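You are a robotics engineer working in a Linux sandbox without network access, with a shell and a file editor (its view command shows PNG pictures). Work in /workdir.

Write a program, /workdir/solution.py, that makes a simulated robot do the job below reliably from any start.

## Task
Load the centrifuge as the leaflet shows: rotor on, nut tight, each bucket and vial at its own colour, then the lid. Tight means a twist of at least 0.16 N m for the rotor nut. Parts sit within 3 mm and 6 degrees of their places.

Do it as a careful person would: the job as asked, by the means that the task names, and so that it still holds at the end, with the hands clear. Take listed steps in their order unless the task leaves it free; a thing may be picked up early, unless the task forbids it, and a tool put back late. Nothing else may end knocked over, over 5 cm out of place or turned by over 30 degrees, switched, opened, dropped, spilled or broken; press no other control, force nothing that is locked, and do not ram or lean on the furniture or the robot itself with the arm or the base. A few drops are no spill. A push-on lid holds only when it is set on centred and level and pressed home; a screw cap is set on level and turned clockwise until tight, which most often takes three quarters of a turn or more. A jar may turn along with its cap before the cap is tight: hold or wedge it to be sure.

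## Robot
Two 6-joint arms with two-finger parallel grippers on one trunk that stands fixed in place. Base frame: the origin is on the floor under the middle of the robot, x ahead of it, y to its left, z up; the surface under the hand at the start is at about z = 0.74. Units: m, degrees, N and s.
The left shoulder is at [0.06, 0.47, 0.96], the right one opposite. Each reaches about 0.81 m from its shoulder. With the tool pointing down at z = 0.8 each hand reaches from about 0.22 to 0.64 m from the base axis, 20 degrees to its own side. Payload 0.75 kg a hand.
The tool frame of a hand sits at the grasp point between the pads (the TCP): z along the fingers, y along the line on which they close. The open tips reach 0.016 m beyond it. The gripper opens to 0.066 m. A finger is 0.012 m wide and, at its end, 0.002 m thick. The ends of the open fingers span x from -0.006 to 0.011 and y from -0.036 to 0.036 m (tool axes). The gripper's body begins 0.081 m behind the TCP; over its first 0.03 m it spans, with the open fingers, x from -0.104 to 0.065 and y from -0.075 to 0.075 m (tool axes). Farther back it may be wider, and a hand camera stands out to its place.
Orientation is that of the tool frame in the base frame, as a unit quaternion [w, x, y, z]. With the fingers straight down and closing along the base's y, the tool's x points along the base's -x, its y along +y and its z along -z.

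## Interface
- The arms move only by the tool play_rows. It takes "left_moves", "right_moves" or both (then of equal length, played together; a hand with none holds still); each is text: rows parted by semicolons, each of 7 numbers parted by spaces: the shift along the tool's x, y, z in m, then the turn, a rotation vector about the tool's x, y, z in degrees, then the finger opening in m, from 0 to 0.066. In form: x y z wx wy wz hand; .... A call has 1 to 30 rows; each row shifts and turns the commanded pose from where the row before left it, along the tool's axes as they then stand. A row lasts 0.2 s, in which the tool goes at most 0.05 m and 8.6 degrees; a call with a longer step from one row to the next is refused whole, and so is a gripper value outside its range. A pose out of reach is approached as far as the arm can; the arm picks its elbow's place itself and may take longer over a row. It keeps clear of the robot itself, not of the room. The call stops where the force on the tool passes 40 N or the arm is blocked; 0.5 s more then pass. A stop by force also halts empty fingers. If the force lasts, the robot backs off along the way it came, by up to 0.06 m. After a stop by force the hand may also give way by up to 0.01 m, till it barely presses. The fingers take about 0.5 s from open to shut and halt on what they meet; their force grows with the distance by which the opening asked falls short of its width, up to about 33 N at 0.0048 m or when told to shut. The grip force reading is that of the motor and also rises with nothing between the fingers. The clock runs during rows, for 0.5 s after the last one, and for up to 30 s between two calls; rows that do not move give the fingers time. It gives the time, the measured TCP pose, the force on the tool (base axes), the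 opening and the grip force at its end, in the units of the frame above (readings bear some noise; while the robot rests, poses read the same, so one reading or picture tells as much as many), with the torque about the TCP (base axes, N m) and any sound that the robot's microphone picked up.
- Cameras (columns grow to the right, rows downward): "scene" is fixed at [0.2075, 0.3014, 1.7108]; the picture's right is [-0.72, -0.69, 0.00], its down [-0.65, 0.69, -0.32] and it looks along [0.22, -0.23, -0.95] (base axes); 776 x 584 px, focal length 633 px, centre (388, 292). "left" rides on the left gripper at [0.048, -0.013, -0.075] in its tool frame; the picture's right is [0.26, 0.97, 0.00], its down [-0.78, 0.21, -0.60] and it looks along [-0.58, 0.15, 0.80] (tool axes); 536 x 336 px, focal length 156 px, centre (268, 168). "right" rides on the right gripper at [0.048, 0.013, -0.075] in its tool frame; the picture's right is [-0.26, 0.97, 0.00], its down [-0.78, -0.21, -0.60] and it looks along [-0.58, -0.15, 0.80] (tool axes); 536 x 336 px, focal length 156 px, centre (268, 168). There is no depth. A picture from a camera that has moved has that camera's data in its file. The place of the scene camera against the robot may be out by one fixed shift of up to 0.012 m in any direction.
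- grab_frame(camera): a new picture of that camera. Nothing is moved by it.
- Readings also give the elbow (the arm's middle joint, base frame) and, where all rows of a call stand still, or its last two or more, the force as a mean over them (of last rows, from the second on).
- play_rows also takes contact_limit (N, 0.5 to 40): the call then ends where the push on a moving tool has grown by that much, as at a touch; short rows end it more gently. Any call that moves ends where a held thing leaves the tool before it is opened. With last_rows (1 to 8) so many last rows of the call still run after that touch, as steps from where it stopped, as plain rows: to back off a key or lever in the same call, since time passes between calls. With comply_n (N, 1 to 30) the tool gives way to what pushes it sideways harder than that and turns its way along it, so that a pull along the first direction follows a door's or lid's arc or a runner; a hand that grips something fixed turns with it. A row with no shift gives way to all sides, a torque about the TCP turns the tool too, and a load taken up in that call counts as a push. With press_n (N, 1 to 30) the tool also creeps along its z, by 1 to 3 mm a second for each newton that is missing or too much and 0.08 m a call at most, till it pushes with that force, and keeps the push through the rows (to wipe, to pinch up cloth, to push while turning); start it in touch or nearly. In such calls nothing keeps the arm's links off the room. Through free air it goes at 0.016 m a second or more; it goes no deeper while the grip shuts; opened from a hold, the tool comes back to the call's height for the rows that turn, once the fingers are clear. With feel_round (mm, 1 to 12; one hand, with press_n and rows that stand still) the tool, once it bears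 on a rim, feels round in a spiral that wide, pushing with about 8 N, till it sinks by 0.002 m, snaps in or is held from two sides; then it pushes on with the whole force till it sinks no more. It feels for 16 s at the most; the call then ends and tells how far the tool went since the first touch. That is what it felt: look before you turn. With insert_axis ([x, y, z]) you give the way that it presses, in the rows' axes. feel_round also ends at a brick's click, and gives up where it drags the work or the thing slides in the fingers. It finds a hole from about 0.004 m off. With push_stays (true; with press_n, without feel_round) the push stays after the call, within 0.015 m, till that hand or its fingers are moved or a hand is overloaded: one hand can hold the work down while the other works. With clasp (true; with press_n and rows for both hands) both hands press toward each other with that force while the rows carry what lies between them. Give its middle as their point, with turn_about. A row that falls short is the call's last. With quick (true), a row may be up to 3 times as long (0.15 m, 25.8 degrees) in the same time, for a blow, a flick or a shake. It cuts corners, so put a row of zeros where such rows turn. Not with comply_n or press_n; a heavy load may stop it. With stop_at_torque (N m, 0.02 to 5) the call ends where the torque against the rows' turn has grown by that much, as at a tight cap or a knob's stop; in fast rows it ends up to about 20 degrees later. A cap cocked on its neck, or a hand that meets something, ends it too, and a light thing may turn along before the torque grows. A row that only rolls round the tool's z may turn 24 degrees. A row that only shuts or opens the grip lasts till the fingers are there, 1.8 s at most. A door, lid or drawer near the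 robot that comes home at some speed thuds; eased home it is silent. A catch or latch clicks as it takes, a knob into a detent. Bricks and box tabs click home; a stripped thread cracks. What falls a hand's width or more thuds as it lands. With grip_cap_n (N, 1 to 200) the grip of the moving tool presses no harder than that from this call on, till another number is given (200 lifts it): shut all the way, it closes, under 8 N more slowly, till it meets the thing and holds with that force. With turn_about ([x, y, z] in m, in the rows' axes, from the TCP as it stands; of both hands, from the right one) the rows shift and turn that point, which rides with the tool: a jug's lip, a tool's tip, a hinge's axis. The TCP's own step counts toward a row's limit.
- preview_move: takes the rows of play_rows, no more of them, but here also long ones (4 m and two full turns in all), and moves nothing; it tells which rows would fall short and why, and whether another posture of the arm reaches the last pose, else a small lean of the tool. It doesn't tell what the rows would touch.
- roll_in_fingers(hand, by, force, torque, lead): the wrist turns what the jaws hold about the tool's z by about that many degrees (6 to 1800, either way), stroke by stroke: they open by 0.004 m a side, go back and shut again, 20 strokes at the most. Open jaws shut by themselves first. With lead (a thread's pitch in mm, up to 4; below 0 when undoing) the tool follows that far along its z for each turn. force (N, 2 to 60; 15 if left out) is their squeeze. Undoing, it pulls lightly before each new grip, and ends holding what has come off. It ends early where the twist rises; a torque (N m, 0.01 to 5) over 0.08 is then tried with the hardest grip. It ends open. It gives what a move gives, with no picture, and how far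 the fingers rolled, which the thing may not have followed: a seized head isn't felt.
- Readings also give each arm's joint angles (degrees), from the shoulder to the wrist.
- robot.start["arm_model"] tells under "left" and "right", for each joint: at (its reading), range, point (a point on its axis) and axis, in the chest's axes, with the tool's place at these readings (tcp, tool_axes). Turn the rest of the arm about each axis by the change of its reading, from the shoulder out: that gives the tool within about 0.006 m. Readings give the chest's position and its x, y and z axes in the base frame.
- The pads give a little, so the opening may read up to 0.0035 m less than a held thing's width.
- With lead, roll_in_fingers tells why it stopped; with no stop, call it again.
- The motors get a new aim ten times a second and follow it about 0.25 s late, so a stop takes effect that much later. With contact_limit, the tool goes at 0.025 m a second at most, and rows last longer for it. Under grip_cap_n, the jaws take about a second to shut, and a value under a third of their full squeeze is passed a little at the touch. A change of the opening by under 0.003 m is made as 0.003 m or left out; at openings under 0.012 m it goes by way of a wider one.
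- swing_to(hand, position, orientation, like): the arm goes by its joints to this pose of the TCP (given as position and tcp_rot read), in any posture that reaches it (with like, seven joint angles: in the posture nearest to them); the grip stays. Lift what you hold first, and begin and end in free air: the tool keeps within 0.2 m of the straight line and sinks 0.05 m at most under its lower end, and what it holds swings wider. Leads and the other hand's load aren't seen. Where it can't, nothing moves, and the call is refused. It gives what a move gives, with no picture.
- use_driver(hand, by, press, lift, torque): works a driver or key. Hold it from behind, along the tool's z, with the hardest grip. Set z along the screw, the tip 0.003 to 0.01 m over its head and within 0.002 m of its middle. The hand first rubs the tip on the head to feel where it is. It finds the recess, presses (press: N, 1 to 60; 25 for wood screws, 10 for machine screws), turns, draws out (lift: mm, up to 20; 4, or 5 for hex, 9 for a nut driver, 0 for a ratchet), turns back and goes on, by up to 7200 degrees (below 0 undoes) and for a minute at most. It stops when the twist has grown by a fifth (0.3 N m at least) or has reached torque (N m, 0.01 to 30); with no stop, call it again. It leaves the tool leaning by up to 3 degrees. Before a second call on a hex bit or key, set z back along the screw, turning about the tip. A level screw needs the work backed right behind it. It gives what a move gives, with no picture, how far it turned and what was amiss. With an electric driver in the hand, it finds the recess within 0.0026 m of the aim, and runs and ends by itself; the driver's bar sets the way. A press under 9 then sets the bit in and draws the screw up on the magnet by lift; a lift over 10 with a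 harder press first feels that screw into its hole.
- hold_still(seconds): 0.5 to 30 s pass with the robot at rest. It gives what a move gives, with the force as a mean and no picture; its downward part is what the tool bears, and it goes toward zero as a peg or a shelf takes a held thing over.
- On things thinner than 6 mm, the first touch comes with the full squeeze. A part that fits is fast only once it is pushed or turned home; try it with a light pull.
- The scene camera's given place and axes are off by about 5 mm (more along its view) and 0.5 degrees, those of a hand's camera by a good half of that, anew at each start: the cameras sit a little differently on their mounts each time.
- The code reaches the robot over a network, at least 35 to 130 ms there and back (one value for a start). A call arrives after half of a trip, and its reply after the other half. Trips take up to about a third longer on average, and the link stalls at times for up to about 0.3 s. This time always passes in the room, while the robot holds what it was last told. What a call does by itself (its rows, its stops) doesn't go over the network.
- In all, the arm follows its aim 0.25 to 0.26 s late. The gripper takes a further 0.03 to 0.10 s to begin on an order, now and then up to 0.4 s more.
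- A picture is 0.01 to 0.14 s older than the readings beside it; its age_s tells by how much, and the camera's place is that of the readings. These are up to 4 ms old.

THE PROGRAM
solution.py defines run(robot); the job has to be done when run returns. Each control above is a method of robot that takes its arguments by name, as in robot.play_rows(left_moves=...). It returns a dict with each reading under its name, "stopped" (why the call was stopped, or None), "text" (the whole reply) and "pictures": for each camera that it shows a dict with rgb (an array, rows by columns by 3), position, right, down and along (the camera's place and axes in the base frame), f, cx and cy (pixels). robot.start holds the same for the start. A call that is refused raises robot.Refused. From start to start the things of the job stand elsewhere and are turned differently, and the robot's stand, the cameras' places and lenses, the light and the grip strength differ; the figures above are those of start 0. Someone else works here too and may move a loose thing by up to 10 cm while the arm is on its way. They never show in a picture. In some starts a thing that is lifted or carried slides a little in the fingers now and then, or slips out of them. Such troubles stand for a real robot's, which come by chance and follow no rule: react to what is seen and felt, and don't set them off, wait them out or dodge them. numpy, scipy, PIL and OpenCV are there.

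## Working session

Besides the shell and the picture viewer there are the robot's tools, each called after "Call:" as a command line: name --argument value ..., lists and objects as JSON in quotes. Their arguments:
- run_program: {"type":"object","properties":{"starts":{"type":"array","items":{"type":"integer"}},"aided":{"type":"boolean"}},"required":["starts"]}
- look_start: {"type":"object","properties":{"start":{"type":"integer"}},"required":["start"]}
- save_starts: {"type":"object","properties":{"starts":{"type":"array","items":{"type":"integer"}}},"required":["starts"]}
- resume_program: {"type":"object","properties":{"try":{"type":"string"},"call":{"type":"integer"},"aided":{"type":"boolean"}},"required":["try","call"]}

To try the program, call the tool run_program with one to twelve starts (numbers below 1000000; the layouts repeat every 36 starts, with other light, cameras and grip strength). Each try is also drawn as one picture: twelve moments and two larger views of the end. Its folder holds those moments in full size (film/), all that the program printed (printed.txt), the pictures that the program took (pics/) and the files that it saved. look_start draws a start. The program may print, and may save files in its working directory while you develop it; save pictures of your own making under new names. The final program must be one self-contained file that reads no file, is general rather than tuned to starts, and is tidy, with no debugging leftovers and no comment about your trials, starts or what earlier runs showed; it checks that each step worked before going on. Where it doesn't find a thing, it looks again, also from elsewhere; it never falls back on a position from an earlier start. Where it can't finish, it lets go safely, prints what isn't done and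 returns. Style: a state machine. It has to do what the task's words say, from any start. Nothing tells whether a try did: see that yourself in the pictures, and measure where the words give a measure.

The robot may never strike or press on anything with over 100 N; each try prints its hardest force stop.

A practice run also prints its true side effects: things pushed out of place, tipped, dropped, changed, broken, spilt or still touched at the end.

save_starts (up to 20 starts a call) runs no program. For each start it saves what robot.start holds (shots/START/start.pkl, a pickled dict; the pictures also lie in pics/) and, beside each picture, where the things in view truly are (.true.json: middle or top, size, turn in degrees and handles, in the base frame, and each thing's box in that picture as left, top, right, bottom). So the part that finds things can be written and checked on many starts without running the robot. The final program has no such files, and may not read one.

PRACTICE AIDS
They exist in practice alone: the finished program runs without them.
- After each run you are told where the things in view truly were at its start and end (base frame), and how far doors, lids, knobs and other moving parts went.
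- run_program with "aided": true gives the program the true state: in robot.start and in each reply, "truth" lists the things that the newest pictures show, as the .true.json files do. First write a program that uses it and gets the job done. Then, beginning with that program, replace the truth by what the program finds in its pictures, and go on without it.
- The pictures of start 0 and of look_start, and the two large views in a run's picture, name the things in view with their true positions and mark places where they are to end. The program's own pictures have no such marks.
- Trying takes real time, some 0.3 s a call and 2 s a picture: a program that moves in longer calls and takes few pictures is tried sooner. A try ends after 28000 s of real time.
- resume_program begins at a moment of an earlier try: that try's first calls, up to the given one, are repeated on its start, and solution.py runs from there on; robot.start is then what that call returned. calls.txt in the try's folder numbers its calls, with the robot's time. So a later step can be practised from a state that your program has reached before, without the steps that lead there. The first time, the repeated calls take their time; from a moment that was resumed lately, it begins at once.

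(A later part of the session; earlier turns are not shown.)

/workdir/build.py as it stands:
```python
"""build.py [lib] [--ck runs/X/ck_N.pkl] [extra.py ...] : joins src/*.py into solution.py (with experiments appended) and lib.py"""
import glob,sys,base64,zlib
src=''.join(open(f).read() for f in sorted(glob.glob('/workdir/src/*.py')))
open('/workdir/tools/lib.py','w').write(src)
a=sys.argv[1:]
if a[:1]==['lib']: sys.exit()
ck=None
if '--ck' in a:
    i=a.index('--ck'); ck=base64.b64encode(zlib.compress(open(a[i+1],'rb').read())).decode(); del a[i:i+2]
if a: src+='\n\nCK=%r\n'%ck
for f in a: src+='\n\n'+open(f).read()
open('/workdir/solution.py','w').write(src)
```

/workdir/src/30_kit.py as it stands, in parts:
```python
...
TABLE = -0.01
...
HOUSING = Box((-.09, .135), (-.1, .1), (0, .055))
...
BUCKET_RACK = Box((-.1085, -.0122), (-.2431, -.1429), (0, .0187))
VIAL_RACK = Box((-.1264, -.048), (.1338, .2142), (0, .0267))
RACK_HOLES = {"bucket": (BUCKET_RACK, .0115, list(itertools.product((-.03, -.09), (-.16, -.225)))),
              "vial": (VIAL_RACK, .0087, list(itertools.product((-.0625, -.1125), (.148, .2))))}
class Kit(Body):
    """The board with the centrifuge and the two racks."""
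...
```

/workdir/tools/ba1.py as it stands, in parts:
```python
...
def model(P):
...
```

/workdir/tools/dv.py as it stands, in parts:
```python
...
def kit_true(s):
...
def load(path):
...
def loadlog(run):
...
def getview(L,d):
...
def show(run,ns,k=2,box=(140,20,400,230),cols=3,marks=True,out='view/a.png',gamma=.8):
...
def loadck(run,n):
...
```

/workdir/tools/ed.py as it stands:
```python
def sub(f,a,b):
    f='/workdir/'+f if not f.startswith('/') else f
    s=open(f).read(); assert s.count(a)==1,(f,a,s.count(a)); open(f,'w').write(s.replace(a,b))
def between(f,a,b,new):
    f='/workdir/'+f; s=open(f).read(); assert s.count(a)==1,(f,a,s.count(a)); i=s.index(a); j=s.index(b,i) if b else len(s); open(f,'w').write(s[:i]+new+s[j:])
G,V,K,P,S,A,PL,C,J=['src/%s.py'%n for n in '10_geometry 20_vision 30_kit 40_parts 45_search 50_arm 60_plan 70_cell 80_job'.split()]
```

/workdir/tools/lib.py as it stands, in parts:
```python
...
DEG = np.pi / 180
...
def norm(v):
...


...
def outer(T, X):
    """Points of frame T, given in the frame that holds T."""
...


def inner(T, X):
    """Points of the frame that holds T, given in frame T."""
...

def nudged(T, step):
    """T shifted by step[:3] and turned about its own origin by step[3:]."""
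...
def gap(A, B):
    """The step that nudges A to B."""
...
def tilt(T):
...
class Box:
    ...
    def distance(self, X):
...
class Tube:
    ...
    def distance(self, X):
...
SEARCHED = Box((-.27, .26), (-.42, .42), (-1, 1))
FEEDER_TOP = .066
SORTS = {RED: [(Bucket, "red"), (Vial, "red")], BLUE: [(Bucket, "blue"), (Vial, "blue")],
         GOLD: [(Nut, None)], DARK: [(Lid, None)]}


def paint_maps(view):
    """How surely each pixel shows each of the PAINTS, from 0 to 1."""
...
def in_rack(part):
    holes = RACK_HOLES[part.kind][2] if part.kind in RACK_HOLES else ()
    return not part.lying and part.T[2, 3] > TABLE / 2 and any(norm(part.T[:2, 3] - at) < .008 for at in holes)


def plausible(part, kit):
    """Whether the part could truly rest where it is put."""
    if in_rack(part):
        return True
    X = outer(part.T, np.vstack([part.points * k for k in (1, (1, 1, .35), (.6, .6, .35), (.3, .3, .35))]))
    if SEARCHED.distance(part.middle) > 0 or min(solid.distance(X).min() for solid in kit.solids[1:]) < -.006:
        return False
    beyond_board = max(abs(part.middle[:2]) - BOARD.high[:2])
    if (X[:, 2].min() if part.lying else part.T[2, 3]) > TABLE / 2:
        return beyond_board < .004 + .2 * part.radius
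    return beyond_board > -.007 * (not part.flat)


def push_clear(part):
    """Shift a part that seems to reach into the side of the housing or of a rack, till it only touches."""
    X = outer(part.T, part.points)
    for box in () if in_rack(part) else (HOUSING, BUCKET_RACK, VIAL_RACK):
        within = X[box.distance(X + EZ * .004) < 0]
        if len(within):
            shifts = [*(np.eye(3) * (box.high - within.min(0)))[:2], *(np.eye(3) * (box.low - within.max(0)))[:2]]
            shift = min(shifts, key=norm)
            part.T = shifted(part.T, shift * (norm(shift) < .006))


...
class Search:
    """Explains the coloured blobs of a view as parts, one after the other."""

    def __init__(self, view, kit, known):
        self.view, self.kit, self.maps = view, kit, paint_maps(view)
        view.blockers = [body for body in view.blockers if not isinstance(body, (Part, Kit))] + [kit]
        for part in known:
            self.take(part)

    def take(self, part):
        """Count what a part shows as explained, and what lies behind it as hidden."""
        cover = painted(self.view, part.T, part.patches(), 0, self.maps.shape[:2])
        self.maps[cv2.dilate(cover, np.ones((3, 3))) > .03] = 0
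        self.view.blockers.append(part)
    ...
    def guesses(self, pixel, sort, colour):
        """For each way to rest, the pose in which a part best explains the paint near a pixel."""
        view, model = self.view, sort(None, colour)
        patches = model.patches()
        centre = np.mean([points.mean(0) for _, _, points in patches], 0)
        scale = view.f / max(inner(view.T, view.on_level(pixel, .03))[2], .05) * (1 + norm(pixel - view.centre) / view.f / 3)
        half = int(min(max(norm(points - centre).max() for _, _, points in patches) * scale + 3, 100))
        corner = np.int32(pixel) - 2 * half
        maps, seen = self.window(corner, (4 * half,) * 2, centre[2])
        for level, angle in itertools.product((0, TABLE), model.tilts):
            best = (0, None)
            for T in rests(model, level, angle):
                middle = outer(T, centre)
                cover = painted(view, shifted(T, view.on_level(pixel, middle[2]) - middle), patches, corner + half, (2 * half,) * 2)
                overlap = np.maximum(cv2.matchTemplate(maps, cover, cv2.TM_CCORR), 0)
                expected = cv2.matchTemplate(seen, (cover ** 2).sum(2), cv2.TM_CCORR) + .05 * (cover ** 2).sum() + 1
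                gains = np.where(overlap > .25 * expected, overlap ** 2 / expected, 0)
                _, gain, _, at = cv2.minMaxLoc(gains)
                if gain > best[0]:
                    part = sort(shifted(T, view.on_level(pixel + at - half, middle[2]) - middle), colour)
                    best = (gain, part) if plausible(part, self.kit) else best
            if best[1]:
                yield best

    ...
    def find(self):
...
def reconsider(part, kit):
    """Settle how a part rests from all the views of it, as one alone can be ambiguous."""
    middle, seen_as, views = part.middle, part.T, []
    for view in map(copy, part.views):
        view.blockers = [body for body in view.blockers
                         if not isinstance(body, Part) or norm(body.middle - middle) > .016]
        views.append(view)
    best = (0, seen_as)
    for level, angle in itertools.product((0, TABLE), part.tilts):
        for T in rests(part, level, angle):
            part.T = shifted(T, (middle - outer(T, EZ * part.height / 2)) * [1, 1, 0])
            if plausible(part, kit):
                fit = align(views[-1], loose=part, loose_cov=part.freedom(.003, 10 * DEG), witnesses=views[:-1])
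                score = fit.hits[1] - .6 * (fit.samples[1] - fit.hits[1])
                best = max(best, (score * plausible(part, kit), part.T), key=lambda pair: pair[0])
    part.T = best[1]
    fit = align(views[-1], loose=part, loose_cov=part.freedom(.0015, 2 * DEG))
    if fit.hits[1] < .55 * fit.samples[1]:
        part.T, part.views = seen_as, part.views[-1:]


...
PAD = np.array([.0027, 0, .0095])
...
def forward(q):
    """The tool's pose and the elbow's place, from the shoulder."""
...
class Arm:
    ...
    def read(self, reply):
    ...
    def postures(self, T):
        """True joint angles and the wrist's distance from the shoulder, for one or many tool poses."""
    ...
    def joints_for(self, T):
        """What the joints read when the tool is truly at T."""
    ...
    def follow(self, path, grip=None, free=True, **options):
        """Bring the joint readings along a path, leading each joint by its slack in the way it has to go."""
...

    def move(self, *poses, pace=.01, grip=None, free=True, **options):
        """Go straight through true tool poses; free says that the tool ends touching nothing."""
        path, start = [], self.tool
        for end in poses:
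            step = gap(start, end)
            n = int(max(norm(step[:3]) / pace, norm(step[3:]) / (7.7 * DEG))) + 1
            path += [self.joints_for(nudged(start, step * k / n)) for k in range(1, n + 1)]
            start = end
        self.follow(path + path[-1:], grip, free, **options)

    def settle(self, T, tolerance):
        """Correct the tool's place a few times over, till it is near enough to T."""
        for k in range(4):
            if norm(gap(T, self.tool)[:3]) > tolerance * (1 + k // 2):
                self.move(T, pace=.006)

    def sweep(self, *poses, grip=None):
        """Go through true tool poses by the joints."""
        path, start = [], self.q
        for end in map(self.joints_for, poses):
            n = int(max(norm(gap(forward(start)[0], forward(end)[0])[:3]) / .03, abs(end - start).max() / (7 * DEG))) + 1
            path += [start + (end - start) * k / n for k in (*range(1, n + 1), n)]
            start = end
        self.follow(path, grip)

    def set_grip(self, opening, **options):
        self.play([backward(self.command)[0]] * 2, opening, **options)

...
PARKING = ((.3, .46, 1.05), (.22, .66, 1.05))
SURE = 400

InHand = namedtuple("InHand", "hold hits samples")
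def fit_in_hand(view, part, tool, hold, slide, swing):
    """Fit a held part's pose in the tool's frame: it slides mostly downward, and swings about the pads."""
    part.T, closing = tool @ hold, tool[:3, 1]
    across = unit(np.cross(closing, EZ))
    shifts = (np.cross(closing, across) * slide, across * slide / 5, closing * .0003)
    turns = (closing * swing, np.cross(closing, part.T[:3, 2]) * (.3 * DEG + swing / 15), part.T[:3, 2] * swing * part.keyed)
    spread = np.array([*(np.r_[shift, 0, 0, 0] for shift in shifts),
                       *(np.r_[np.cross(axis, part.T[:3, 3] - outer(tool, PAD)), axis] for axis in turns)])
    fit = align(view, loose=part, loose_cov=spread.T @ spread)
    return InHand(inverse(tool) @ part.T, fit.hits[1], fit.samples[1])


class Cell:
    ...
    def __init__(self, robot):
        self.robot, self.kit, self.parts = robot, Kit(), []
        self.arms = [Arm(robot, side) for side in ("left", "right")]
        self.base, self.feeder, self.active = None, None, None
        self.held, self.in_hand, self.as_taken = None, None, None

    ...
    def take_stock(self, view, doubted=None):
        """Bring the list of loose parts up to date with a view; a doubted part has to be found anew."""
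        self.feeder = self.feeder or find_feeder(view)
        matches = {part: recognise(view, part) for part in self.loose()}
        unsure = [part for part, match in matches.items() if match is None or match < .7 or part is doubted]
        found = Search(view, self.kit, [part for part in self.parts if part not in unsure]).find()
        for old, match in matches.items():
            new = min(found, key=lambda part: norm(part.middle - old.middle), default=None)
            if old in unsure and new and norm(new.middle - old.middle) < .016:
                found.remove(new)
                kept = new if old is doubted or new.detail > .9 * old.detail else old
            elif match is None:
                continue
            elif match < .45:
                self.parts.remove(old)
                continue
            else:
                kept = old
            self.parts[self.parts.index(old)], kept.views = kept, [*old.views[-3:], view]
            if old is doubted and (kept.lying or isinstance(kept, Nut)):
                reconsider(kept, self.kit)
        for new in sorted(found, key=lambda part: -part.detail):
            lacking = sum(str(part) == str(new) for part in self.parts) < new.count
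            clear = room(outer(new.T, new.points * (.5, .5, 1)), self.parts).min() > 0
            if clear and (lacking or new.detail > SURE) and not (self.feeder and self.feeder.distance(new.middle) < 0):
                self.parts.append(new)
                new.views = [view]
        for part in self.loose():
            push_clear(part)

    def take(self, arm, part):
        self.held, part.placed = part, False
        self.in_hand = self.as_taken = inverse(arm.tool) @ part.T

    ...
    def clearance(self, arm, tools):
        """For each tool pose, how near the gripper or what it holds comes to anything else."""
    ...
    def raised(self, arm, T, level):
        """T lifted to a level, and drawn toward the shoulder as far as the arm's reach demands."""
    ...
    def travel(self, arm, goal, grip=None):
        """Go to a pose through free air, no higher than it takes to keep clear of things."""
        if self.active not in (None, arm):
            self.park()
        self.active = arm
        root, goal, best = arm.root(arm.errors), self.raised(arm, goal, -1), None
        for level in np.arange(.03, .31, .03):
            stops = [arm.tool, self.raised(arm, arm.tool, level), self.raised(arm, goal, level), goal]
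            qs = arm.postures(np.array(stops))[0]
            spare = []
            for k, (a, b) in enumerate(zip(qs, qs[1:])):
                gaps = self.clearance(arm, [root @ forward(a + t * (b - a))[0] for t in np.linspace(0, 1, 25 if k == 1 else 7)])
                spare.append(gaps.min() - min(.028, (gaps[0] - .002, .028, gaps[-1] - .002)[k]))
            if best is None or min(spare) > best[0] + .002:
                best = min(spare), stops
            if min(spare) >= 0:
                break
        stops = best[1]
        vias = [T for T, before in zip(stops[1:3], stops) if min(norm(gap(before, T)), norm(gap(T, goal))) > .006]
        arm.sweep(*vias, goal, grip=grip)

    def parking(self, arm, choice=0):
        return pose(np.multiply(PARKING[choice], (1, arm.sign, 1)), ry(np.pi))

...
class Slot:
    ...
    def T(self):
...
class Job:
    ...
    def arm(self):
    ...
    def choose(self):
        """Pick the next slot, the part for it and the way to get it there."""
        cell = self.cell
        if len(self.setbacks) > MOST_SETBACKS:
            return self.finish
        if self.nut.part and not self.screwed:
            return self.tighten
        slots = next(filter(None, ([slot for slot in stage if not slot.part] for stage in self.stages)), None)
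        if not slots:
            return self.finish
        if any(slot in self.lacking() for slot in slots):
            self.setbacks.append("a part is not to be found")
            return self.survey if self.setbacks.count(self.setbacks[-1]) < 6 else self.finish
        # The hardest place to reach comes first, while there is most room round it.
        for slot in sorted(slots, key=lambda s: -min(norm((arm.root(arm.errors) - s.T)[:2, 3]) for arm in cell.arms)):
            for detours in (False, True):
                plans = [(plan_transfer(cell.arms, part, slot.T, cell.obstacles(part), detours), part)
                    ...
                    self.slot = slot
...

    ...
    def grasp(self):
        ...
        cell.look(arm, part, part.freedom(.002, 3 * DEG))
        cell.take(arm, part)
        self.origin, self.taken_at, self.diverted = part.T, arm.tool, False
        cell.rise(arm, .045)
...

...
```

```bash
cd /workdir && sed -n '/^327 ==/,/^436/p' runs/028_start379/trace.txt | cut -c1-220 | sed 's/  */ /g'
```

```text
327 == choose t595 
327 == approach t595 red vial[-13. 143. 8.] t88 d625
327 plan left lean 90 cost 38.3 op24 [-68. 78. 55.] 0.0 False
330 look 152/176 d[-0.5 -1.3 0.4]0.2
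330 stock - [] + []
330 == grasp t621 
331 move err [ 1.1 2.8 -5.2] 0.9 F [-0.8 0.5 3.5] tq0.02 op23.2
332 look 106/130 d[-0. -0.1 0.1]0.2 vial 79/111 [0.4 0. 0. ]0.8 z8.8
333 move err [ 1. -0.8 0.2] 0.3 F [-0.5 0.9 7.5] tq-0.05 op23.5
334 look 58/84 d[-0.2 0.1 -0.1]0.1 vial 83/115 [-0.3 0.5 -1. ]1.0 z7.8
336 look 63/86 d[-0. -0. -0.]0.1 vial 65/107 [ 0. -0.2 -0.6]0.7 z7.2
337 move err [-0.4 -1.1 -3. ] 0.3 F [-1.2 -0.3 -6.4] tq0.00 op16.5
338 look 175/193 d[ 0.2 -0.1 0.4]0.1
338 held 68/104 62/99[-0. -0.3 0.1][ 0. -0. -0.1]
338 == set_down t632 
341 look 23/24 d[-0.6 -0. 0.3]0.4
341 held 88/108 84/101[ 0.1 -0.8 -0.1][ 0. 0.1 -0.5] off[-0.8 2.9 30.1]t0.7
342 move err [-0.8 -0.5 -0.9] 0.5 F [-8.5 6.9 4.1] tq-0.05 op16.5
343 look 10/10 d[ 0.2 -0.2 -0.1]0.0
343 held 88/108 84/101[ 0.2 -0.8 -0.1][ 0. 0.1 -0.5] off[-0.7 -0.4 10.9]t0.3
344 STAB err [ 1.2 -0.7 4.1] 0.2 F [-7.3 5.7 6.7] tq0.16 op16.5
345 look 6/6 d[-0. 0. 0.]0.0
345 held 84/108 81/101[ 0.1 -0.8 -0.1][ 0. 0.1 -0.5] off[ 1.1 -0.9 2.2]t0.3
346 STAB err [ 2.2 -1.8 7. ] 0.8 F [-8. 6.6 9.7] tq0.11 op16.5
347 look 6/6 d[0. 0. 0.]0.0
347 held 86/108 85/101[ 0.2 -1. -0. ][ 0. 0. -0.7] off[ 1.8 -2.5 2.2]t0.8
347 == release t647 
349 move err [ 1.2 -0.2 0.6] 0.4 F [ 9.7 -7.3 -7.5] tq-0.13 op24.6
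349 == check t651 red vial[-66. 76. 85.] t0 d999
350 look2 21/23 d[-2.1 0.8 -1.2]1.6 vial 42/61 [-0.5 0.8 0. ]0.0 z55.0
350 == choose t651 
350 == approach t651 red vial[-67. 76. 85.] t0 d999
350 plan right lean 15 cost 0.3 op32 [35.3 41. 69. ] 0.003 True
353 look 326/425 d[-0.6 0.2 -0.3]0.2
353 stock - [] + []
353 == grasp t666 
354 move err [ 0.2 -1.6 -4.6] 0.6 F [-1.2 -1.4 2.9] tq-0.01 op31.6
355 look 284/373 d[ 0. 0.2 -0.1]0.1 vial 67/101 [-0.1 0.2 0. ]0.0 z55.0
356 move err [0.5 0. 0.5] 0.2 F [-0.4 0. 3.4] tq0.04 op31.6
357 look 224/285 d[ 0.1 0.2 -0.3]0.1 vial 75/110 [0.1 0.3 0. ]0.0 z55.0
359 look 217/285 d[-0.2 0. 0.3]0.0 vial 47/101 [ 0.6 -0.4 0. ]0.0 z55.0
360 move err [ 0. 0.6 -0.2] 0.1 F [ 1.7 1.8 -5.5] tq-0.06 op16.5
361 look 366/472 d[ 0.1 -0. -0. ]0.1
361 held 62/101 61/96[ 0.1 -0.4 0.1][ 0.2 0.1 -0.1]
361 == insert t674 
363 look 449/473 d[-0.7 -0. 0.5]0.1 bucket 64/68 [ 2.2 -0.5 0. ]0.0 z65.4
363 held 57/102 71/103[0. 0. 0.][0. 0. 0.] SLID[ 1.3 0.7 -0.2][-0.7 1.6 0.2] off[-1.6 1. 82.3]t1.7
364 move err [-1.5 -0.2 0. ] 0.1 F [12.6 13. 0.6] tq-0.01 op16.5
365 look 389/463 d[-0.1 0. -0.1]0.1 bucket 53/58 [0.2 0. 0. ]0.0 z65.4
365 held 71/103 71/103[ 0. 0. -0.1][-0.1 0.1 0. ] off[-1.9 -0.2 60.9]t0.1
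366 move err [-0.1 -0.7 -1.6] 0.1 F [-2.7 -2.9 2. ] tq-0.03 op16.5
367 move err [ 0.5 -0.2 0.2] 0.1 F [0.3 0.7 3.7] tq-0.04 op16.5
368 look 367/444 d[ 0.4 -0.3 0. ]0.0
368 held 74/103 73/103[0.1 0.1 0. ][-0.1 0. 0. ] off[ 0.9 -0.5 48.2]t0.1
369 STAB err [-0.7 -0.1 -1.3] 0.2 F [1.6 1.3 3.2] tq0.01 op16.5
370 look 347/434 d[ 0. 0. -0.2]0.0
370 held 55/95 54/94[0.1 0. 0. ][-0. 0.1 0. ] off[-0.8 0. 34.5]t0.1
371 STAB err [ 0.1 0.8 -0.5] 0.1 F [-0.8 -1. 2.8] tq0.00 op16.5
372 look 267/351 d[ 0.3 0. -0.1]0.1
372 held 41/60 35/61[ 0.1 -0.1 0. ][-0. 0.1 0. ] off[0.2 0.8 2.3]t0.2
372 == release t687 
374 move err [ 0.2 -0.5 -0.8] 0.3 F [ 2.5 3.1 -5.7] tq-0.01 op24.6
374 == check t691 red vial[38. 40. 99.] t0 d740
375 look 369/455 d[-0.2 0.1 0.1]0.1 vial 41/60 [-0. 0.2 0.7]0.4 z69.7
375 == choose t691 
375 == approach t691 red vial[-50. 109. 8.] t88 d834
375 plan left lean -0 cost 50.5 op66 [-103.6 21.4 7.8] 0.0 False
378 look 82/83 d[ 0.4 -1.2 0.7]0.3
378 stock - [] + []
378 == grasp t709 
379 move err [ 1. 2.6 -2.4] 0.4 F [ 1.5 -1.2 3.5] tq-0.09 op65.9
380 look 65/65 d[-0.2 -0.2 0.1]0.0 vial 67/101 [-1.6 -0.3 2.1]1.5 z8.6
381 move err [-0.1 0.4 -0.4] 0.3 F [-5.1 6.4 2.9] tq-0.09 op65.9
382 look 54/55 d[-0.2 -0.2 -0.3]0.2 vial 66/95 [ 0.9 -0.3 1.2]1.2 z9.8
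383 move err [-0.5 0.7 -1.6] 0.2 F [ 8.5 -11.5 -5.7] tq-0.01 op65.9
384 move err [-0.3 0. 0.2] 0.2 F [-2.3 3. -4.4] tq0.04 op65.9
386 look 50/51 d[ 0.4 -0.1 0.4]0.1 vial 56/73 [ 0.2 0.9 -3.7]3.4 z6.1
387 move err [ 0.2 0.2 -1.4] 0.4 F [-0.6 1.3 -6. ] tq0.09 op59.1
388 look 72/81 d[-0. -0.1 -0.5]0.1
388 held 82/110 78/109[0. 0.1 0.1][-0. 0.2 -0. ]
388 == set_down t721 
391 look 60/62 d[-2.1 -0.4 0. ]0.2
391 held 42/110 67/110[0. 0. 0.][0. 0. 0.] SLID[0.8 0.1 0.6][-0. 19.7 -0. ] off[-5.8 3.7 24.5]t86.3
392 !! [('left hand out of reach, approached as far as the arm can', "row 2 (row 2: the arm would meet the robot's body; short by 0.006 m and 7.0 degrees)")]
392 SETBACK the left arm could not reach its aim
392 == recover t730 
393 == put_aside t732 
394 move err [-1.8 1.9 -2.3] 0.5 F [ 2.8 -11.7 -7.1] tq0.05 op58.9
395 look 114/132 d[ 0.4 -0.2 0.1]0.1
395 held 63/110 65/110[0. 0. 0.][0. 0.1 0. ]
395 == set_down t734 
398 look 84/93 d[ 0.5 -0.9 3.8]0.7
398 held 26/110 84/111[0. 0. 0.][0. 0. 0.] SLID[-0.4 -0.1 -4.4][ 0. -7.7 0. ] off[ 4.3 -3.5 58. ]t80.9
399 !! [('stopped', 'stopped in row 4 (left hand): the force on the tool passed its limit at 57 N (the readings are from after the stop); the commanded pose is now the measured one'), ('stopped in row 4 (left hand)', 
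399 SETBACK the left arm was stopped in row 4 (left hand): the force on the tool passed its limit at 57 N (the readings are from after the stop); the commanded pose is now the measured one
399 == recover t745 
400 == put_back t746 
402 !! [('stopped', 'stopped in row 7 (left hand): the force on the tool passed its limit at 51 N (the readings are from after the stop); the commanded pose is now the measured one'), ('stopped in row 7 (left hand)', 
403 == recover t752 
405 move err [ 0.2 4.8 -7.3] 0.8 F [-0.7 0.3 -6.4] tq0.09 op65.9
405 == survey t755 
409 stock - [] + []
409 == review t762 
412 look 650/667 d[0.2 0.1 0.9]0.3
412 == search t771 
412 == choose t771 
412 == approach t771 red vial[-50. 109. 10.] t82 d400
412 plan right lean -0 cost 83.3 op66 [ 61.4 -138.6 7.8] 0.0 False
414 look 151/180 d[-0. -0.2 -0.3]0.1
414 stock - [] + []
414 == grasp t785 
415 move err [ 1.9 -2. 0.8] 0.4 F [1.3 1.4 3.3] tq-0.03 op65.9
416 look 89/89 d[ 0.1 -0.1 0.1]0.1 vial 30/46 [-0.3 0.8 0.3]0.7 z6.4
417 move err [0.2 2.4 2.8] 0.7 F [-0.9 -1.6 2.2] tq-0.02 op65.9
418 look 56/62 d[-0.1 -0.3 0.1]0.0 vial 30/54 [-0.3 3. 4.6]0.7 z11.0
419 move err [-0.1 -0.2 -1.3] 0.3 F [ -9.3 -17. 2.8] tq0.03 op65.9
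420 move err [-0.2 -2.4 -3.3] 0.6 F [10.3 20.4 -5. ] tq-0.04 op65.9
421 move err [2.3 4.3 6.5] 1.0 F [ 9. 17. -3.4] tq-0.05 op65.9
422 move err [-0.9 -1. -1.4] 0.3 F [ 3. 6. -4.2] tq0.00 op65.9
423 SETBACK the red vial is not between the fingers
423 == recover t797 
425 move err [ 0.3 -0.2 -0.9] 0.4 F [ 8.2 14.4 -5.1] tq-0.04 op5.9
425 == survey t800 
429 stock - ['red vial[-50. 112. 15.] t83 d0'] + ['red vial[-41. 112. 9.] t88 d188']
429 == review t809 
431 look 369/479 d[-0.4 0.3 -0.6]0.1
431 == search t815 
431 == choose t815 
431 == approach t815 red vial[-41. 112. 9.] t88 d188
431 plan left lean -0 cost 50.9 op66 [-146.4 -21.4 7.8] 0.0 False
434 look 124/136 d[ 0.2 0.4 -0.7]0.4
434 stock - ['red vial[-41. 112. 9.] t88 d0'] + []
434 == choose t834 
434 == survey t834 
438 stock - [] + ['red vial[-41. 112. 9.] t88 d188']
438 == review t842 
440 look 386/516 d[-0.9 0.7 -0.3]0.2
440 == search t847 
440 == choose t847 
440 == approach t847 red vial[-41. 112. 9.] t88 d188
440 plan left lean -0 cost 51.0 op66 [-146.4 -21.4 7.8] 0.0 False
443 look 111/136 d[ 0.1 0.3 -0.3]0.3
443 stock - ['red vial[-41. 112. 9.] t88 d0'] + []
443 == choose t864 
443 == survey t864 
447 stock - [] + ['red vial[-41. 112. 9.] t88 d188']
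447 == review t874 
449 look 353/482 d[-0.7 0.4 -0.7]0.1
449 == search t880 
449 == choose t880 
449 == approach t880 red vial[-41. 112. 9.] t88 d188
449 plan left lean -0 cost 51.0 op66 [-146.4 -21.4 7.8] 0.0 False
452 look 119/135 d[ 0.1 0.3 -0.5]0.3
452 stock - ['red vial[-41. 112. 9.] t88 d0'] + []
452 == choose t900 
452 == survey t900 
456 stock - [] + ['red vial[-41. 112. 9.] t88 d188']
456 == review t908 
458 look 583/621 d[-0.4 0.3 -0. ]0.2
458 == search t913 
458 == choose t913 
458 == approach t913 red vial[-41. 112. 9.] t88 d188
458 plan left lean -0 cost 50.9 op66 [-146.4 -21.4 7.8] 0.0 False
461 look 111/132 d[ 0. 0.3 -0.8]0.1
461 stock - ['red vial[-41. 112. 9.] t88 d0'] + []
461 == choose t931 
461 == survey t931 
465 stock - [] + ['red vial[-41. 112. 9.] t88 d188']
465 == review t940 
467 look 660/672 d[ 0.7 -0.1 0.9]0.3
467 == search t947 
467 == choose t947 
467 == finish t947 
469 END real 2137 of 2352 ['the left arm could not reach its aim', 'the left arm was stopped in row 4 (left hand): the force on the tool passed its limit at 57 N (the readings are from after the stop); the commanded pose
```

View /workdir/runs/028_start379/film.png

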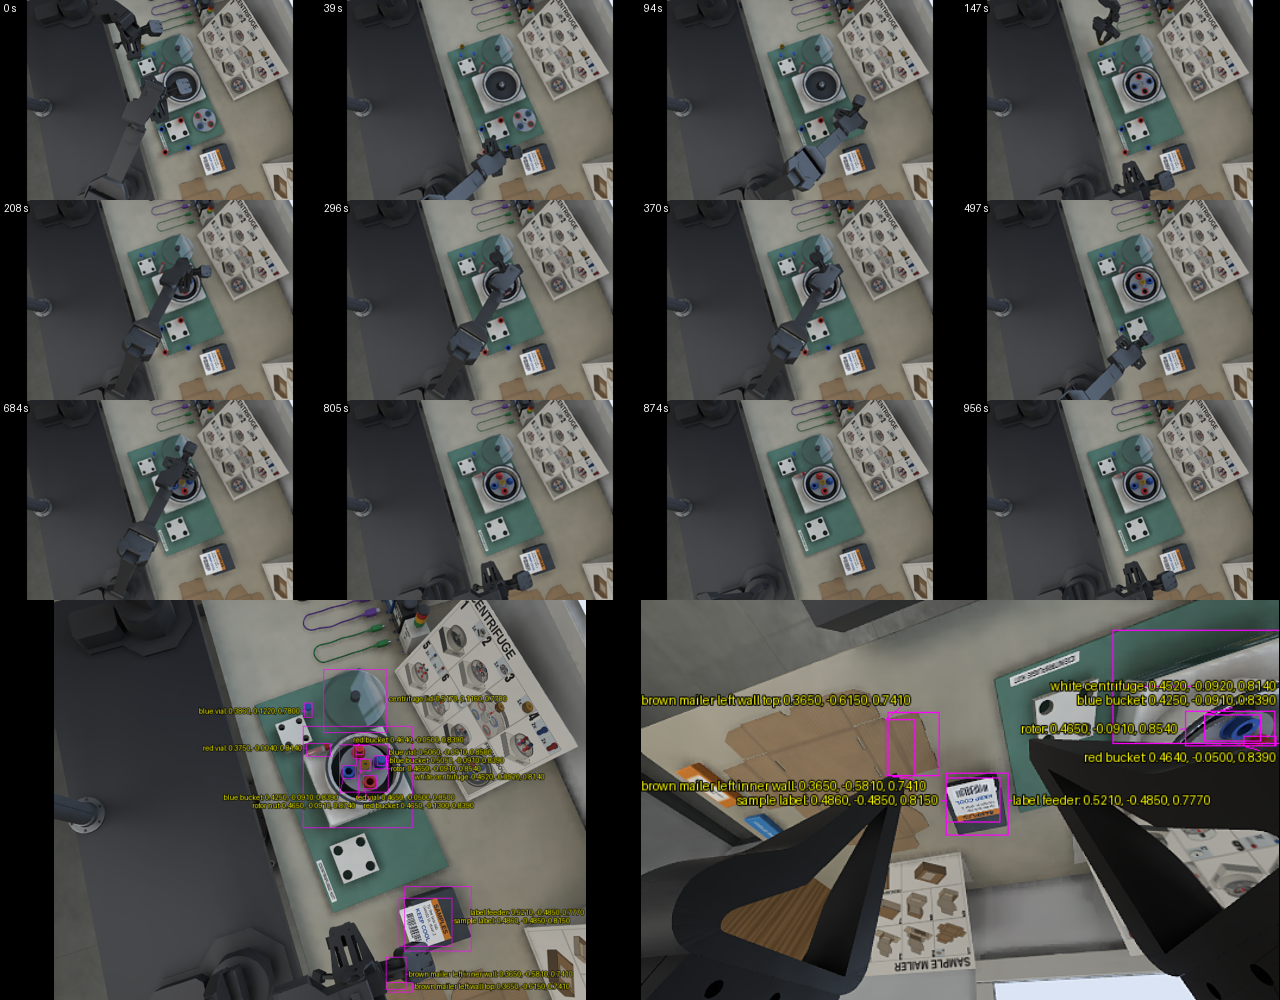

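```bash
cd /workdir && cat tools/dv.py | head -80; ls runs/028_start379/pics | sed -n '1,400p' | tr '\n' ' ' | cut -c1-200; ls runs/028_start379/pics | grep -E '^(38[0-9]|39[0-9]|40[0-9])' | tr '\n' ' '; grep -E '^(39[0-9]|40[0-5]) ' runs/028_start379/calls.txt | cut -c1-200
```

```text
import sys,pickle,json,time
sys.path.insert(0,'/workdir/tools')
from lib import *
import lib
from mont import mont
from geo import truth,start
np.set_printoptions(precision=2,suppress=True,linewidth=200)
def kit_true(s):
    b=[t for t in truth(s) if 'white centri' in t['name']][0]; R=rz((b['yaw']+90)*DEG)
    return pose(np.r_[b['centre'][:2],.75]-R@[.0225,0,0],R)
def overlay(v,bodies,k=1,box=None,gamma=.8,pts=None):
    im=cv2.resize((255*np.clip(v.rgb/255,0,1)**gamma).astype(np.uint8),None,fx=k,fy=k,interpolation=cv2.INTER_CUBIC)
    P=[v.project(v.edges_of(b)[:,:3]) for b in bodies]+([pts] if pts is not None else [])
    for i,U in enumerate(P):
        for u in (U+.5)*k-.5:
            if abs(u).max()<1e4: cv2.circle(im,(int(u[0]*16),int(u[1]*16)),8 if k<3 else 14,[(255,255,0),(0,255,255),(255,0,255)][min(i,2)],-1,cv2.LINE_AA,4)
    if box is not None:
        x0,y0,x1,y1=[int(b) for b in box]; out=np.zeros(((y1-y0)*k,(x1-x0)*k,3),np.uint8); c=im[max(0,y0*k):max(0,y1*k),max(0,x0*k):max(0,x1*k)]
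        out[max(0,-y0*k):max(0,-y0*k)+c.shape[0],max(0,-x0*k):max(0,-x0*k)+c.shape[1]]=c; im=out
    return im
KINDS={'rotor':Rotor,'nut':Nut,'bucket':Bucket,'vial':Vial,'lid':Lid}
def true_parts(things,K):
    out=[]
    for t in things:
        n=t['name'].split()
        if n[-1] in KINDS and 'size' in t:
            p=KINDS[n[-1]](None,n[0] if n[0] in COLOURS else None); p.info=t
            c=inner(K,np.array(t['centre'])); R=rz((t['yaw']+90)*DEG-heading(K)) if n[-1]=='rotor' else np.eye(3)
            p.T=pose(c-R[:,2]*p.height/2,R); out.append(p)
    return out
class Fake:
    class Refused(Exception): pass
    def __init__(s,st): s.start=st
def load(path):
    out=[]
    with open(path,'rb') as f:
        while True:
            try: out.append(pickle.load(f))
            except Exception: return out
def loadlog(run):
    L=load(f'/workdir/runs/{run}/log.pkl'); return {(e[3] if len(e)>3 else i):e for i,e in enumerate(L)}
def mk(d):
    n,col,T,op=d
    if n=='Kit': return Kit()
    if n=='Fingers': return Fingers(T,op)
    return getattr(lib,n)(T,col)
def getview(L,d):
    v=View(list(L[d['n']][2]['pictures'].values())[0]); v.T=d['T']; v.blockers=[mk(b) for b in d['blockers']]
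    bs=[]
    for b in d['bodies']:
        same=[x for x,y in zip(v.blockers,d['blockers']) if y[0]==b[0] and np.allclose(y[2],b[2])]
        bs.append(same[0] if same else mk(b))
    return v,bs
def show(run,ns,k=2,box=(140,20,400,230),cols=3,marks=True,out='view/a.png',gamma=.8):
    L=loadlog(run); V={d['n']:d for d in load(f'/workdir/runs/{run}/views.pkl')}; ims=[]
    for n in ns:
        if n in V: v,bs=getview(L,V[n])
        else: v,bs=View(list(L[n][2]['pictures'].values())[0]),[]
        ims.append(overlay(v,bs if marks else [],k,box,gamma))
    mont(ims,cols,'/workdir/'+out,ns)
def loadck(run,n):
    class U(pickle.Unpickler):
        def persistent_load(s,i): return None if i=='robot' else getattr(lib,i[4:])
    return U(open(f'/workdir/runs/{run}/ck_{n}.pkl','rb')).load()[1]
000_left.json 000_left.png 000_right.json 000_right.png 000_scene.json 000_scene.png 003_scene.json 003_scene.png 004_left.json 004_left.png 005_right.json 005_right.png 008_left.json 008_left.png 011
380_left.json 380_left.png 383_left.json 383_left.png 385_left.json 385_left.png 387_left.json 387_left.png 389_left.json 389_left.png 393_left.json 393_left.png 396_right.json 396_right.png 398_right.json 398_right.png 400_right.json 400_right.png 402_right.json 402_right.png 404_right.json 404_right.png 406_right.json 406_right.png 408_right.json 408_right.png 390 729.1 s play_rows
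391 729.2 s grab_frame
392 730.4 s play_rows
393 731.5 s play_rows
394 733.5 s play_rows
395 733.6 s grab_frame
396 741.0 s play_rows
397 743.0 s play_rows
398 743.2 s grab_frame
399 744.7 s play_rows
400 745.8 s play_rows
401 748.5 s play_rows
402 750.6 s play_rows
403 751.8 s play_rows
404 752.9 s play_rows
405 755.1 s play_rows
```

```bash
cd /workdir/tools && python - <<'EOF'
from dv import *
show('028_start379',[386,388,391,395,398],k=1,box=(0,0,536,336),cols=3,marks=True)
L=loadlog('028_start379'); V={d['n']:d for d in load('/workdir/runs/028_start379/views.pkl')}
j=loadck('028_start379',375); c=j.cell
print('base',c.base)
for n in (388,391,395,398):
    d=V[n]; f=[b for b in d['blockers'] if b[0]=='Fingers'][0][2]; print(n,f[:3,3]*1000,'x',f[:3,0],'y',f[:3,1],'z',f[:3,2]); print('   vial',[ (b[2][:3,3]*1000,b[2][:3,2]) for b in d['bodies'] if b[0]=='Vial'])
for n in range(389,406):
    r=L[n][2]
    if L[n][0]=='play_rows': print(n,outer(c.base,r['left_position'])*1000,r['left_ft_force'],r['left_joint angles'],r['left_opening'],r['left_elbow'])
EOF
```

```text
base [[ 1.    0.07  0.   -0.43]
 [-0.07  1.    0.    0.12]
 [ 0.    0.    1.   -0.75]
 [ 0.    0.    0.    1.  ]]
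388 [-50.45 114.49  65.77] x [-0.01 -0.94  0.33] y [-1.   -0.01 -0.08] z [ 0.08 -0.33 -0.94]
   vial [(array([-79.69, 109.23,  49.25]), array([ 0.99, -0.02,  0.13]))]
391 [-137.86   10.33   44.34] x [-0.51  0.4  -0.76] y [ 0.66  0.75 -0.05] z [ 0.55 -0.53 -0.65]
   vial [(array([-109.42,   25.04,   32.26]), array([-0.71, -0.71,  0.06]))]
395 [-138.16   12.96   74.99] x [-0.44  0.35 -0.83] y [ 0.66  0.75 -0.04] z [ 0.6  -0.57 -0.56]
   vial [(array([-108.8 ,   27.14,   64.43]), array([-0.71, -0.71,  0.05]))]
398 [-46.2  109.52  77.43] x [-0.05 -0.93  0.37] y [-1.    0.02 -0.1 ] z [ 0.09 -0.37 -0.92]
   vial [(array([-75.42, 105.68,  64.11]), array([ 0.99, -0.03,  0.16]))]
389 [-143.9     4.92   73.5 ] [0.3, -1.5, 2.5] [75.9, 42.8, 0.0, 86.1, -76.3, 27.7, 106.8] 0.0589 [0.1202, 0.2298, 1.1399]
390 [-147.91    7.99   44.  ] [-0.3, 0.2, 3.4] [76.0, 45.6, 0.0, 87.1, -82.9, 26.0, 114.2] 0.0589 [0.1221, 0.2221, 1.1269]
392 [-146.75    8.82   36.9 ] [0.7, -1.9, 3.1] [77.0, 47.6, 0.0, 89.2, -100.7, 30.3, 132.5] 0.0589 [0.1192, 0.215, 1.118]
393 [-146.84    9.03   36.5 ] [2.0, -1.7, 2.6] [77.0, 47.6, 0.0, 89.2, -100.7, 30.3, 132.5] 0.0589 [0.1192, 0.215, 1.118]
394 [-148.72   10.85   74.2 ] [2.8, -11.7, -7.1] [77.2, 42.2, 0.0, 90.8, -93.6, 30.0, 124.1] 0.0589 [0.1141, 0.2301, 1.1421]
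396 [-58.64 107.97 185.2 ] [-0.6, 0.5, -6.0] [52.5, 28.0, 0.0, 76.7, 10.5, 55.4, 142.9] 0.0589 [0.1781, 0.316, 1.1971]
397 [-55.29 107.14  74.1 ] [-7.2, 11.5, 25.3] [52.3, 36.7, 0.0, 84.9, 14.2, 37.8, 137.3] 0.0591 [0.1989, 0.291, 1.1649]
399 [-54.44 107.89  72.2 ] [-7.3, 8.2, -0.3] [51.6, 36.1, 0.0, 87.1, 18.2, 34.6, 132.9] 0.0589 [0.1999, 0.2942, 1.1668]
400 [-54.33 107.98  72.4 ] [-5.8, 8.5, 0.4] [51.6, 36.1, 0.0, 87.1, 18.1, 34.8, 132.9] 0.0589 [0.1999, 0.2942, 1.1668]
401 [-60.87  97.19  75.1 ] [0.2, 1.6, 11.9] [53.3, 37.6, 0.0, 82.8, 13.8, 39.1, 140.7] 0.0589 [0.1979, 0.2851, 1.1612]
402 [-59.22  94.88  75.7 ] [-1.5, 3.0, -0.4] [53.3, 37.4, 0.0, 83.7, 14.6, 36.8, 139.9] 0.0589 [0.197, 0.2861, 1.1621]
403 [-58.4   95.12  75.7 ] [-1.9, 2.7, -0.7] [53.2, 37.3, 0.0, 83.7, 14.3, 36.8, 140.3] 0.0659 [0.197, 0.2861, 1.1621]
404 [-58.4   95.12  75.7 ] [-2.2, 2.2, -0.5] [53.3, 37.3, 0.0, 83.7, 14.3, 36.8, 140.3] 0.0659 [0.197, 0.2861, 1.1621]
405 [-58.18  99.92 118.5 ] [-0.7, 0.3, -6.4] [53.1, 33.0, 0.0, 82.3, 12.0, 43.1, 143.0] 0.0659 [0.188, 0.3, 1.179]
```

View /workdir/view/a.png

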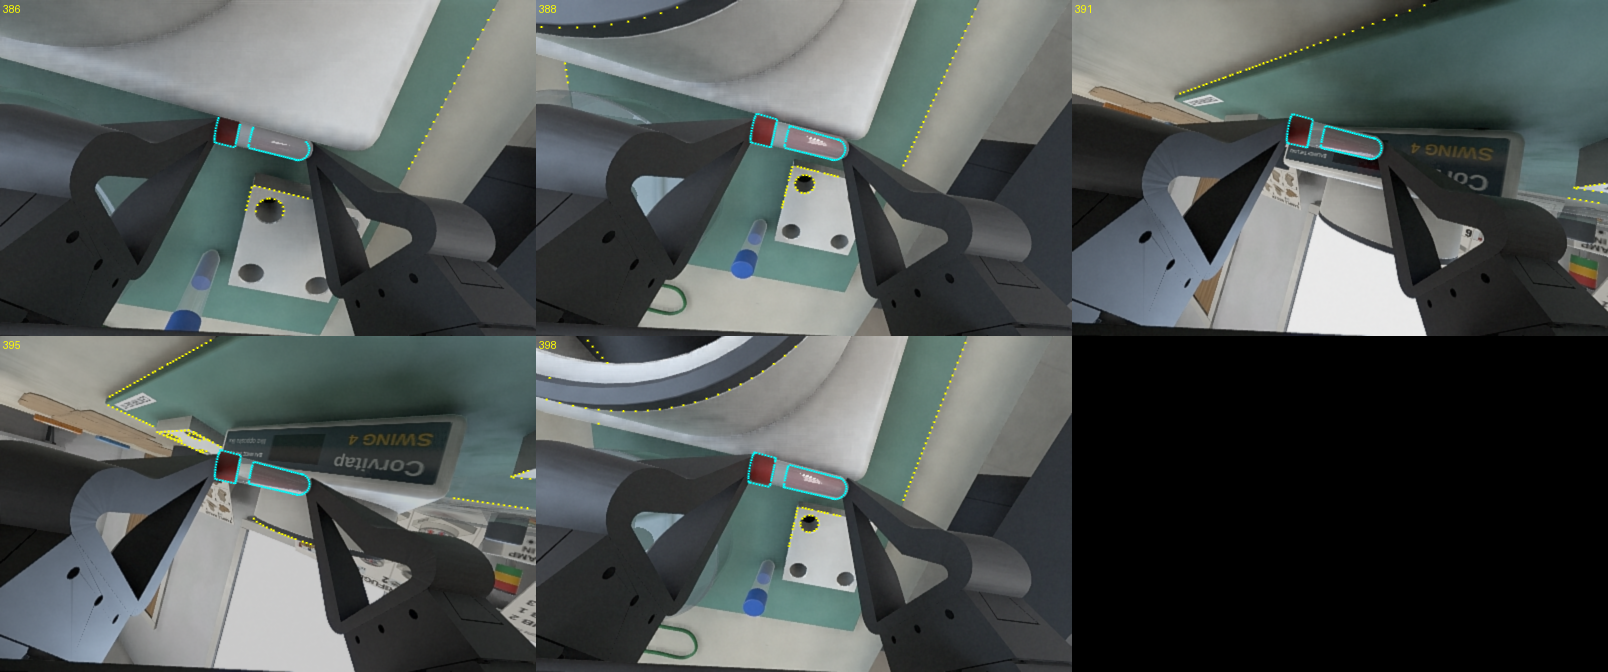

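```bash
cd /workdir/tools && cat > e1.py <<'EOF'
from ed import *
sub(C,'''    turns = (closing * swing, np.cross(closing, part.T[:3, 2]) * (.3 * DEG + swing / 15), part.T[:3, 2] * swing * part.keyed)
''','''    axis = part.T[:3, 2]
    turns = (closing * swing * (abs(closing @ axis) < .7), np.cross(closing, axis) * (.3 * DEG + swing / 15),
             axis * swing * part.keyed)
''')
sub(C,'''*(np.r_[np.cross(axis, part.T[:3, 3] - outer(tool, PAD)), axis] for axis in turns)])''','''*(np.r_[np.cross(turn, part.T[:3, 3] - outer(tool, PAD)), turn] for turn in turns)])''')
between(A,'''    def move(self, *poses''','''    def settle(''','''    def straight(self, start, end, pace):
        """The joint readings that take the tool straight from one true pose to another."""
        step = gap(start, end)
        n = int(max(norm(step[:3]) / pace, norm(step[3:]) / (7.7 * DEG))) + 1
        return [self.joints_for(nudged(start, step * k / n)) for k in range(1, n + 1)]

    def move(self, *poses, pace=.01, grip=None, free=True, **options):
        """Go straight through true tool poses; free says that the tool ends touching nothing."""
        path = [q for start, end in zip((self.tool, *poses), poses) for q in self.straight(start, end, pace)]
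        self.follow(path + path[-1:], grip, free, **options)

''')
between(A,'''    def sweep(''','''    def set_grip(''','''    def hop(self, up, over, goal, grip=None):
        """Go straight up to one true tool pose, by the joints over to the next, and straight down to the goal."""
        first, last = self.joints_for(up), self.joints_for(over)
        n = int(max(norm(gap(up, over)[:3]) / .03, abs(last - first).max() / (7 * DEG))) + 1
        legs = self.straight(self.tool, up, .025), [*np.linspace(first, last, n + 1)[1:]], self.straight(over, goal, .025)
        self.follow([q for leg in legs for q in leg + leg[-1:]], grip)

''')
between(C,'''            stops = [arm.tool, self.raised''','''    def parking(''','''            up, over = self.raised(arm, arm.tool, level), self.raised(arm, goal, level)
            across = np.linspace(*arm.postures(np.array([up, over]))[0], 25)
            spare = self.clearance(arm, [root @ forward(q)[0] for q in across]).min() - ELBOW_ROOM
            for low, high in ((arm.tool, up), (goal, over)):
                gaps = self.clearance(arm, [nudged(low, gap(low, high) * t) for t in np.linspace(0, 1, 9)])
                spare = min(spare, gaps.min() - min(gaps[0] - .002, ELBOW_ROOM))
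            if best is None or spare > best[0] + .002:
                best = spare, up, over
            if spare >= 0:
                break
        arm.hop(*best[1:], goal, grip)

''')
s=open('/workdir/'+C).read().replace('ELBOW_ROOM','BERTH'); open('/workdir/'+C,'w').write(s)
sub(C,'''SURE = 400
''','''# The gap that a travelling hand keeps from things, and the detail from which on a sighting is trusted.
BERTH, SURE = .028, 400
''')
# tops
sub(K,'''RACK_HOLES = {''','''BLOCKS = (HOUSING, BUCKET_RACK, VIAL_RACK)
RACK_HOLES = {''')
sub(S,'''FEEDER_TOP = .066
''','''FEEDER_TOP = .066
LOW_LEVELS = (0, TABLE)
ALL_LEVELS = (*LOW_LEVELS, *(box.high[2] for box in BLOCKS))
''')
sub(S,'''part.T[2, 3] > TABLE / 2 and any(''','''abs(part.T[2, 3]) < .005 and any(''')
sub(S,'''    if (X[:, 2].min() if part.lying else part.T[2, 3]) > TABLE / 2:
        return''','''    level = X[:, 2].min() if part.lying else part.T[2, 3]
    if level > .012:
        return any(abs(level - box.high[2]) < .004 and box.distance(part.middle * [1, 1, .01]) < 0 for box in BLOCKS)
    if level > TABLE / 2:
        return''')
sub(S,'''else (HOUSING, BUCKET_RACK, VIAL_RACK):''','''else BLOCKS:''')
sub(S,'''    """Explains the coloured blobs of a view as parts, one after the other."""

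    def __init__(self, view, kit, known):
        self.view, self.kit, self.maps = view, kit, paint_maps(view)
''','''    """Explains the coloured blobs of a view, one after the other, as parts that rest on one of some levels."""

    def __init__(self, view, kit, known, levels):
        self.view, self.kit, self.levels, self.maps = view, kit, levels, paint_maps(view)
''')
sub(S,'''itertools.product((0, TABLE), model.tilts)''','''itertools.product(self.levels, model.tilts)''')
sub(S,'''itertools.product((0, TABLE), part.tilts)''','''itertools.product(LOW_LEVELS, part.tilts)''')
sub(C,'''if part not in unsure]).find()''','''if part not in unsure], self.levels).find()''')
sub(C,'''        self.base, self.feeder, self.active = None, None, None
''','''        self.base, self.feeder, self.active, self.levels = None, None, None, LOW_LEVELS
''')
sub(J,'''            self.setbacks.append("a part is not to be found")
''','''            self.setbacks.append("a part is not to be found")
            cell.levels = ALL_LEVELS
''')
sub(J,'''        self.held, part.placed = part, False
''' if 0 else '''        cell.take(arm, part)
''','''        cell.take(arm, part)
''')
sub(C,'''        self.held, part.placed = part, False
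''','''        self.held, part.placed, self.levels = part, False, LOW_LEVELS
''')
EOF
python e1.py && cd .. && python build.py lib && cd tools && cat > t1.py <<'EOF'
from dv import *
run='028_start379'
L=loadlog(run); V=[d for d in load(f'/workdir/runs/{run}/views.pkl')]
for n in (409,412,429,431,434,443,414):
    ds=[d for d in V if d['n']==n]
    d=ds[-1]; v,bs=getview(L,d)
    known=[b for b in bs if isinstance(b,Part) and not (b.lying and b.kind=='vial')]
    t=time.time()
    f=Search(v,Kit(),known,ALL_LEVELS).find()
    print(n,len(known),[(str(p),(p.middle*1000).round(),round(tilt(p.T)/DEG),round(p.detail)) for p in f],'%.1fs'%(time.time()-t))
K=kit_true(19); print(inner(K,np.array([.375,-.004,.814]))*1000)
EOF
python t1.py
```

```text
409 10 [('red vial', array([-48.,  93.,  64.]), 86, 378)] 2.1s
412 0 [('red bucket', array([ 31., -40.,  78.]), 0, 504), ('red bucket', array([31., 64., 68.]), 83, 408), ('blue bucket', array([-9.,  5., 78.]), 0, 449), ('blue vial', array([-29., 218.,  30.]), 0, 359)] 5.9s
429 10 [('red vial', array([-48.,  94.,  64.]), 86, 397)] 2.2s
431 0 [('blue bucket', array([42., 38., 68.]), 84, 328)] 6.4s
434 10 [] 1.3s
443 10 [('red vial', array([ 0., 89., 64.]), 90, 876)] 1.4s
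414 10 [] 4.4s
[-48.17  93.16  64.  ]
```

```bash
cd /workdir/tools && cat > t2.py <<'EOF'
from dv import *
from multiprocessing import Pool
def one(s):
    run='028_start%d'%s
    L=loadlog(run); V=[d for d in load(f'/workdir/runs/{run}/views.pkl') if len(d['bodies'])>5]
    out=[]
    for d in V[:4]:
        res=[]
        for lv in (LOW_LEVELS,ALL_LEVELS):
            v,bs=getview(L,d)
            res.append(Search(v,Kit(),[],lv).find())
        hi=[(str(p),(p.middle*1000).round().tolist(),round(tilt(p.T)/DEG),round(p.detail)) for p in res[1] if not any(str(p)==str(q) and norm(p.middle-q.middle)<.003 for q in res[0])]
        out.append((d['n'],len(res[0]),len(res[1]),hi))
    return s,out
for o in Pool(2).imap(one,[360,361,362,363,364,366,368,370,375,379,389,395]): print(o,flush=True)
EOF
timeout 570 python t2.py
```

```text
(360, [(3, 11, 11, []), (7, 5, 5, []), (9, 3, 3, []), (12, 4, 4, [])])
(361, [(7, 5, 5, []), (9, 4, 4, []), (12, 5, 4, []), (14, 3, 3, [])])
(362, [(3, 10, 10, []), (7, 5, 5, []), (9, 4, 4, []), (12, 2, 2, [])])
(363, [(3, 11, 11, []), (7, 4, 4, []), (9, 4, 4, []), (12, 3, 3, [])])
(364, [(3, 11, 11, [('red bucket', [-33.0, -162.0, 42.0], 0, 615), ('blue bucket', [-33.0, -225.0, 42.0], 0, 641)]), (7, 5, 5, []), (9, 2, 2, []), (12, 5, 5, [('blue bucket', [-17.0, -226.0, 42.0], 0, 353)])])
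(366, [(3, 11, 11, []), (7, 4, 4, []), (9, 3, 3, []), (12, 3, 3, [])])
(368, [(3, 8, 8, []), (7, 4, 4, []), (9, 4, 4, []), (12, 3, 3, [])])
(370, [(3, 11, 11, [('red bucket', [-31.0, -153.0, 42.0], 0, 488)]), (7, 5, 5, []), (9, 3, 3, []), (12, 5, 5, [])])
(375, [(3, 11, 11, []), (7, 4, 4, []), (9, 3, 3, []), (12, 3, 3, [('blue bucket', [-15.0, -221.0, 31.0], 83, 116)])])
(379, [(3, 10, 10, []), (7, 4, 4, []), (9, 4, 4, []), (12, 4, 4, [])])
(389, [(3, 11, 11, [('red bucket', [-32.0, -160.0, 42.0], 0, 530), ('red vial', [-65.0, 140.0, 57.0], 0, 384), ('blue bucket', [-32.0, -223.0, 42.0], 0, 550)]), (7, 3, 3, []), (9, 3, 3, []), (12, 3, 3, [('blue bucket', [-22.0, -225.0, 31.0], 83, 155)])])
(395, [(3, 11, 11, []), (7, 4, 4, []), (9, 3, 3, []), (12, 3, 4, [('red vial', [-15.0, -144.0, 27.0], 90, 267)])])
```

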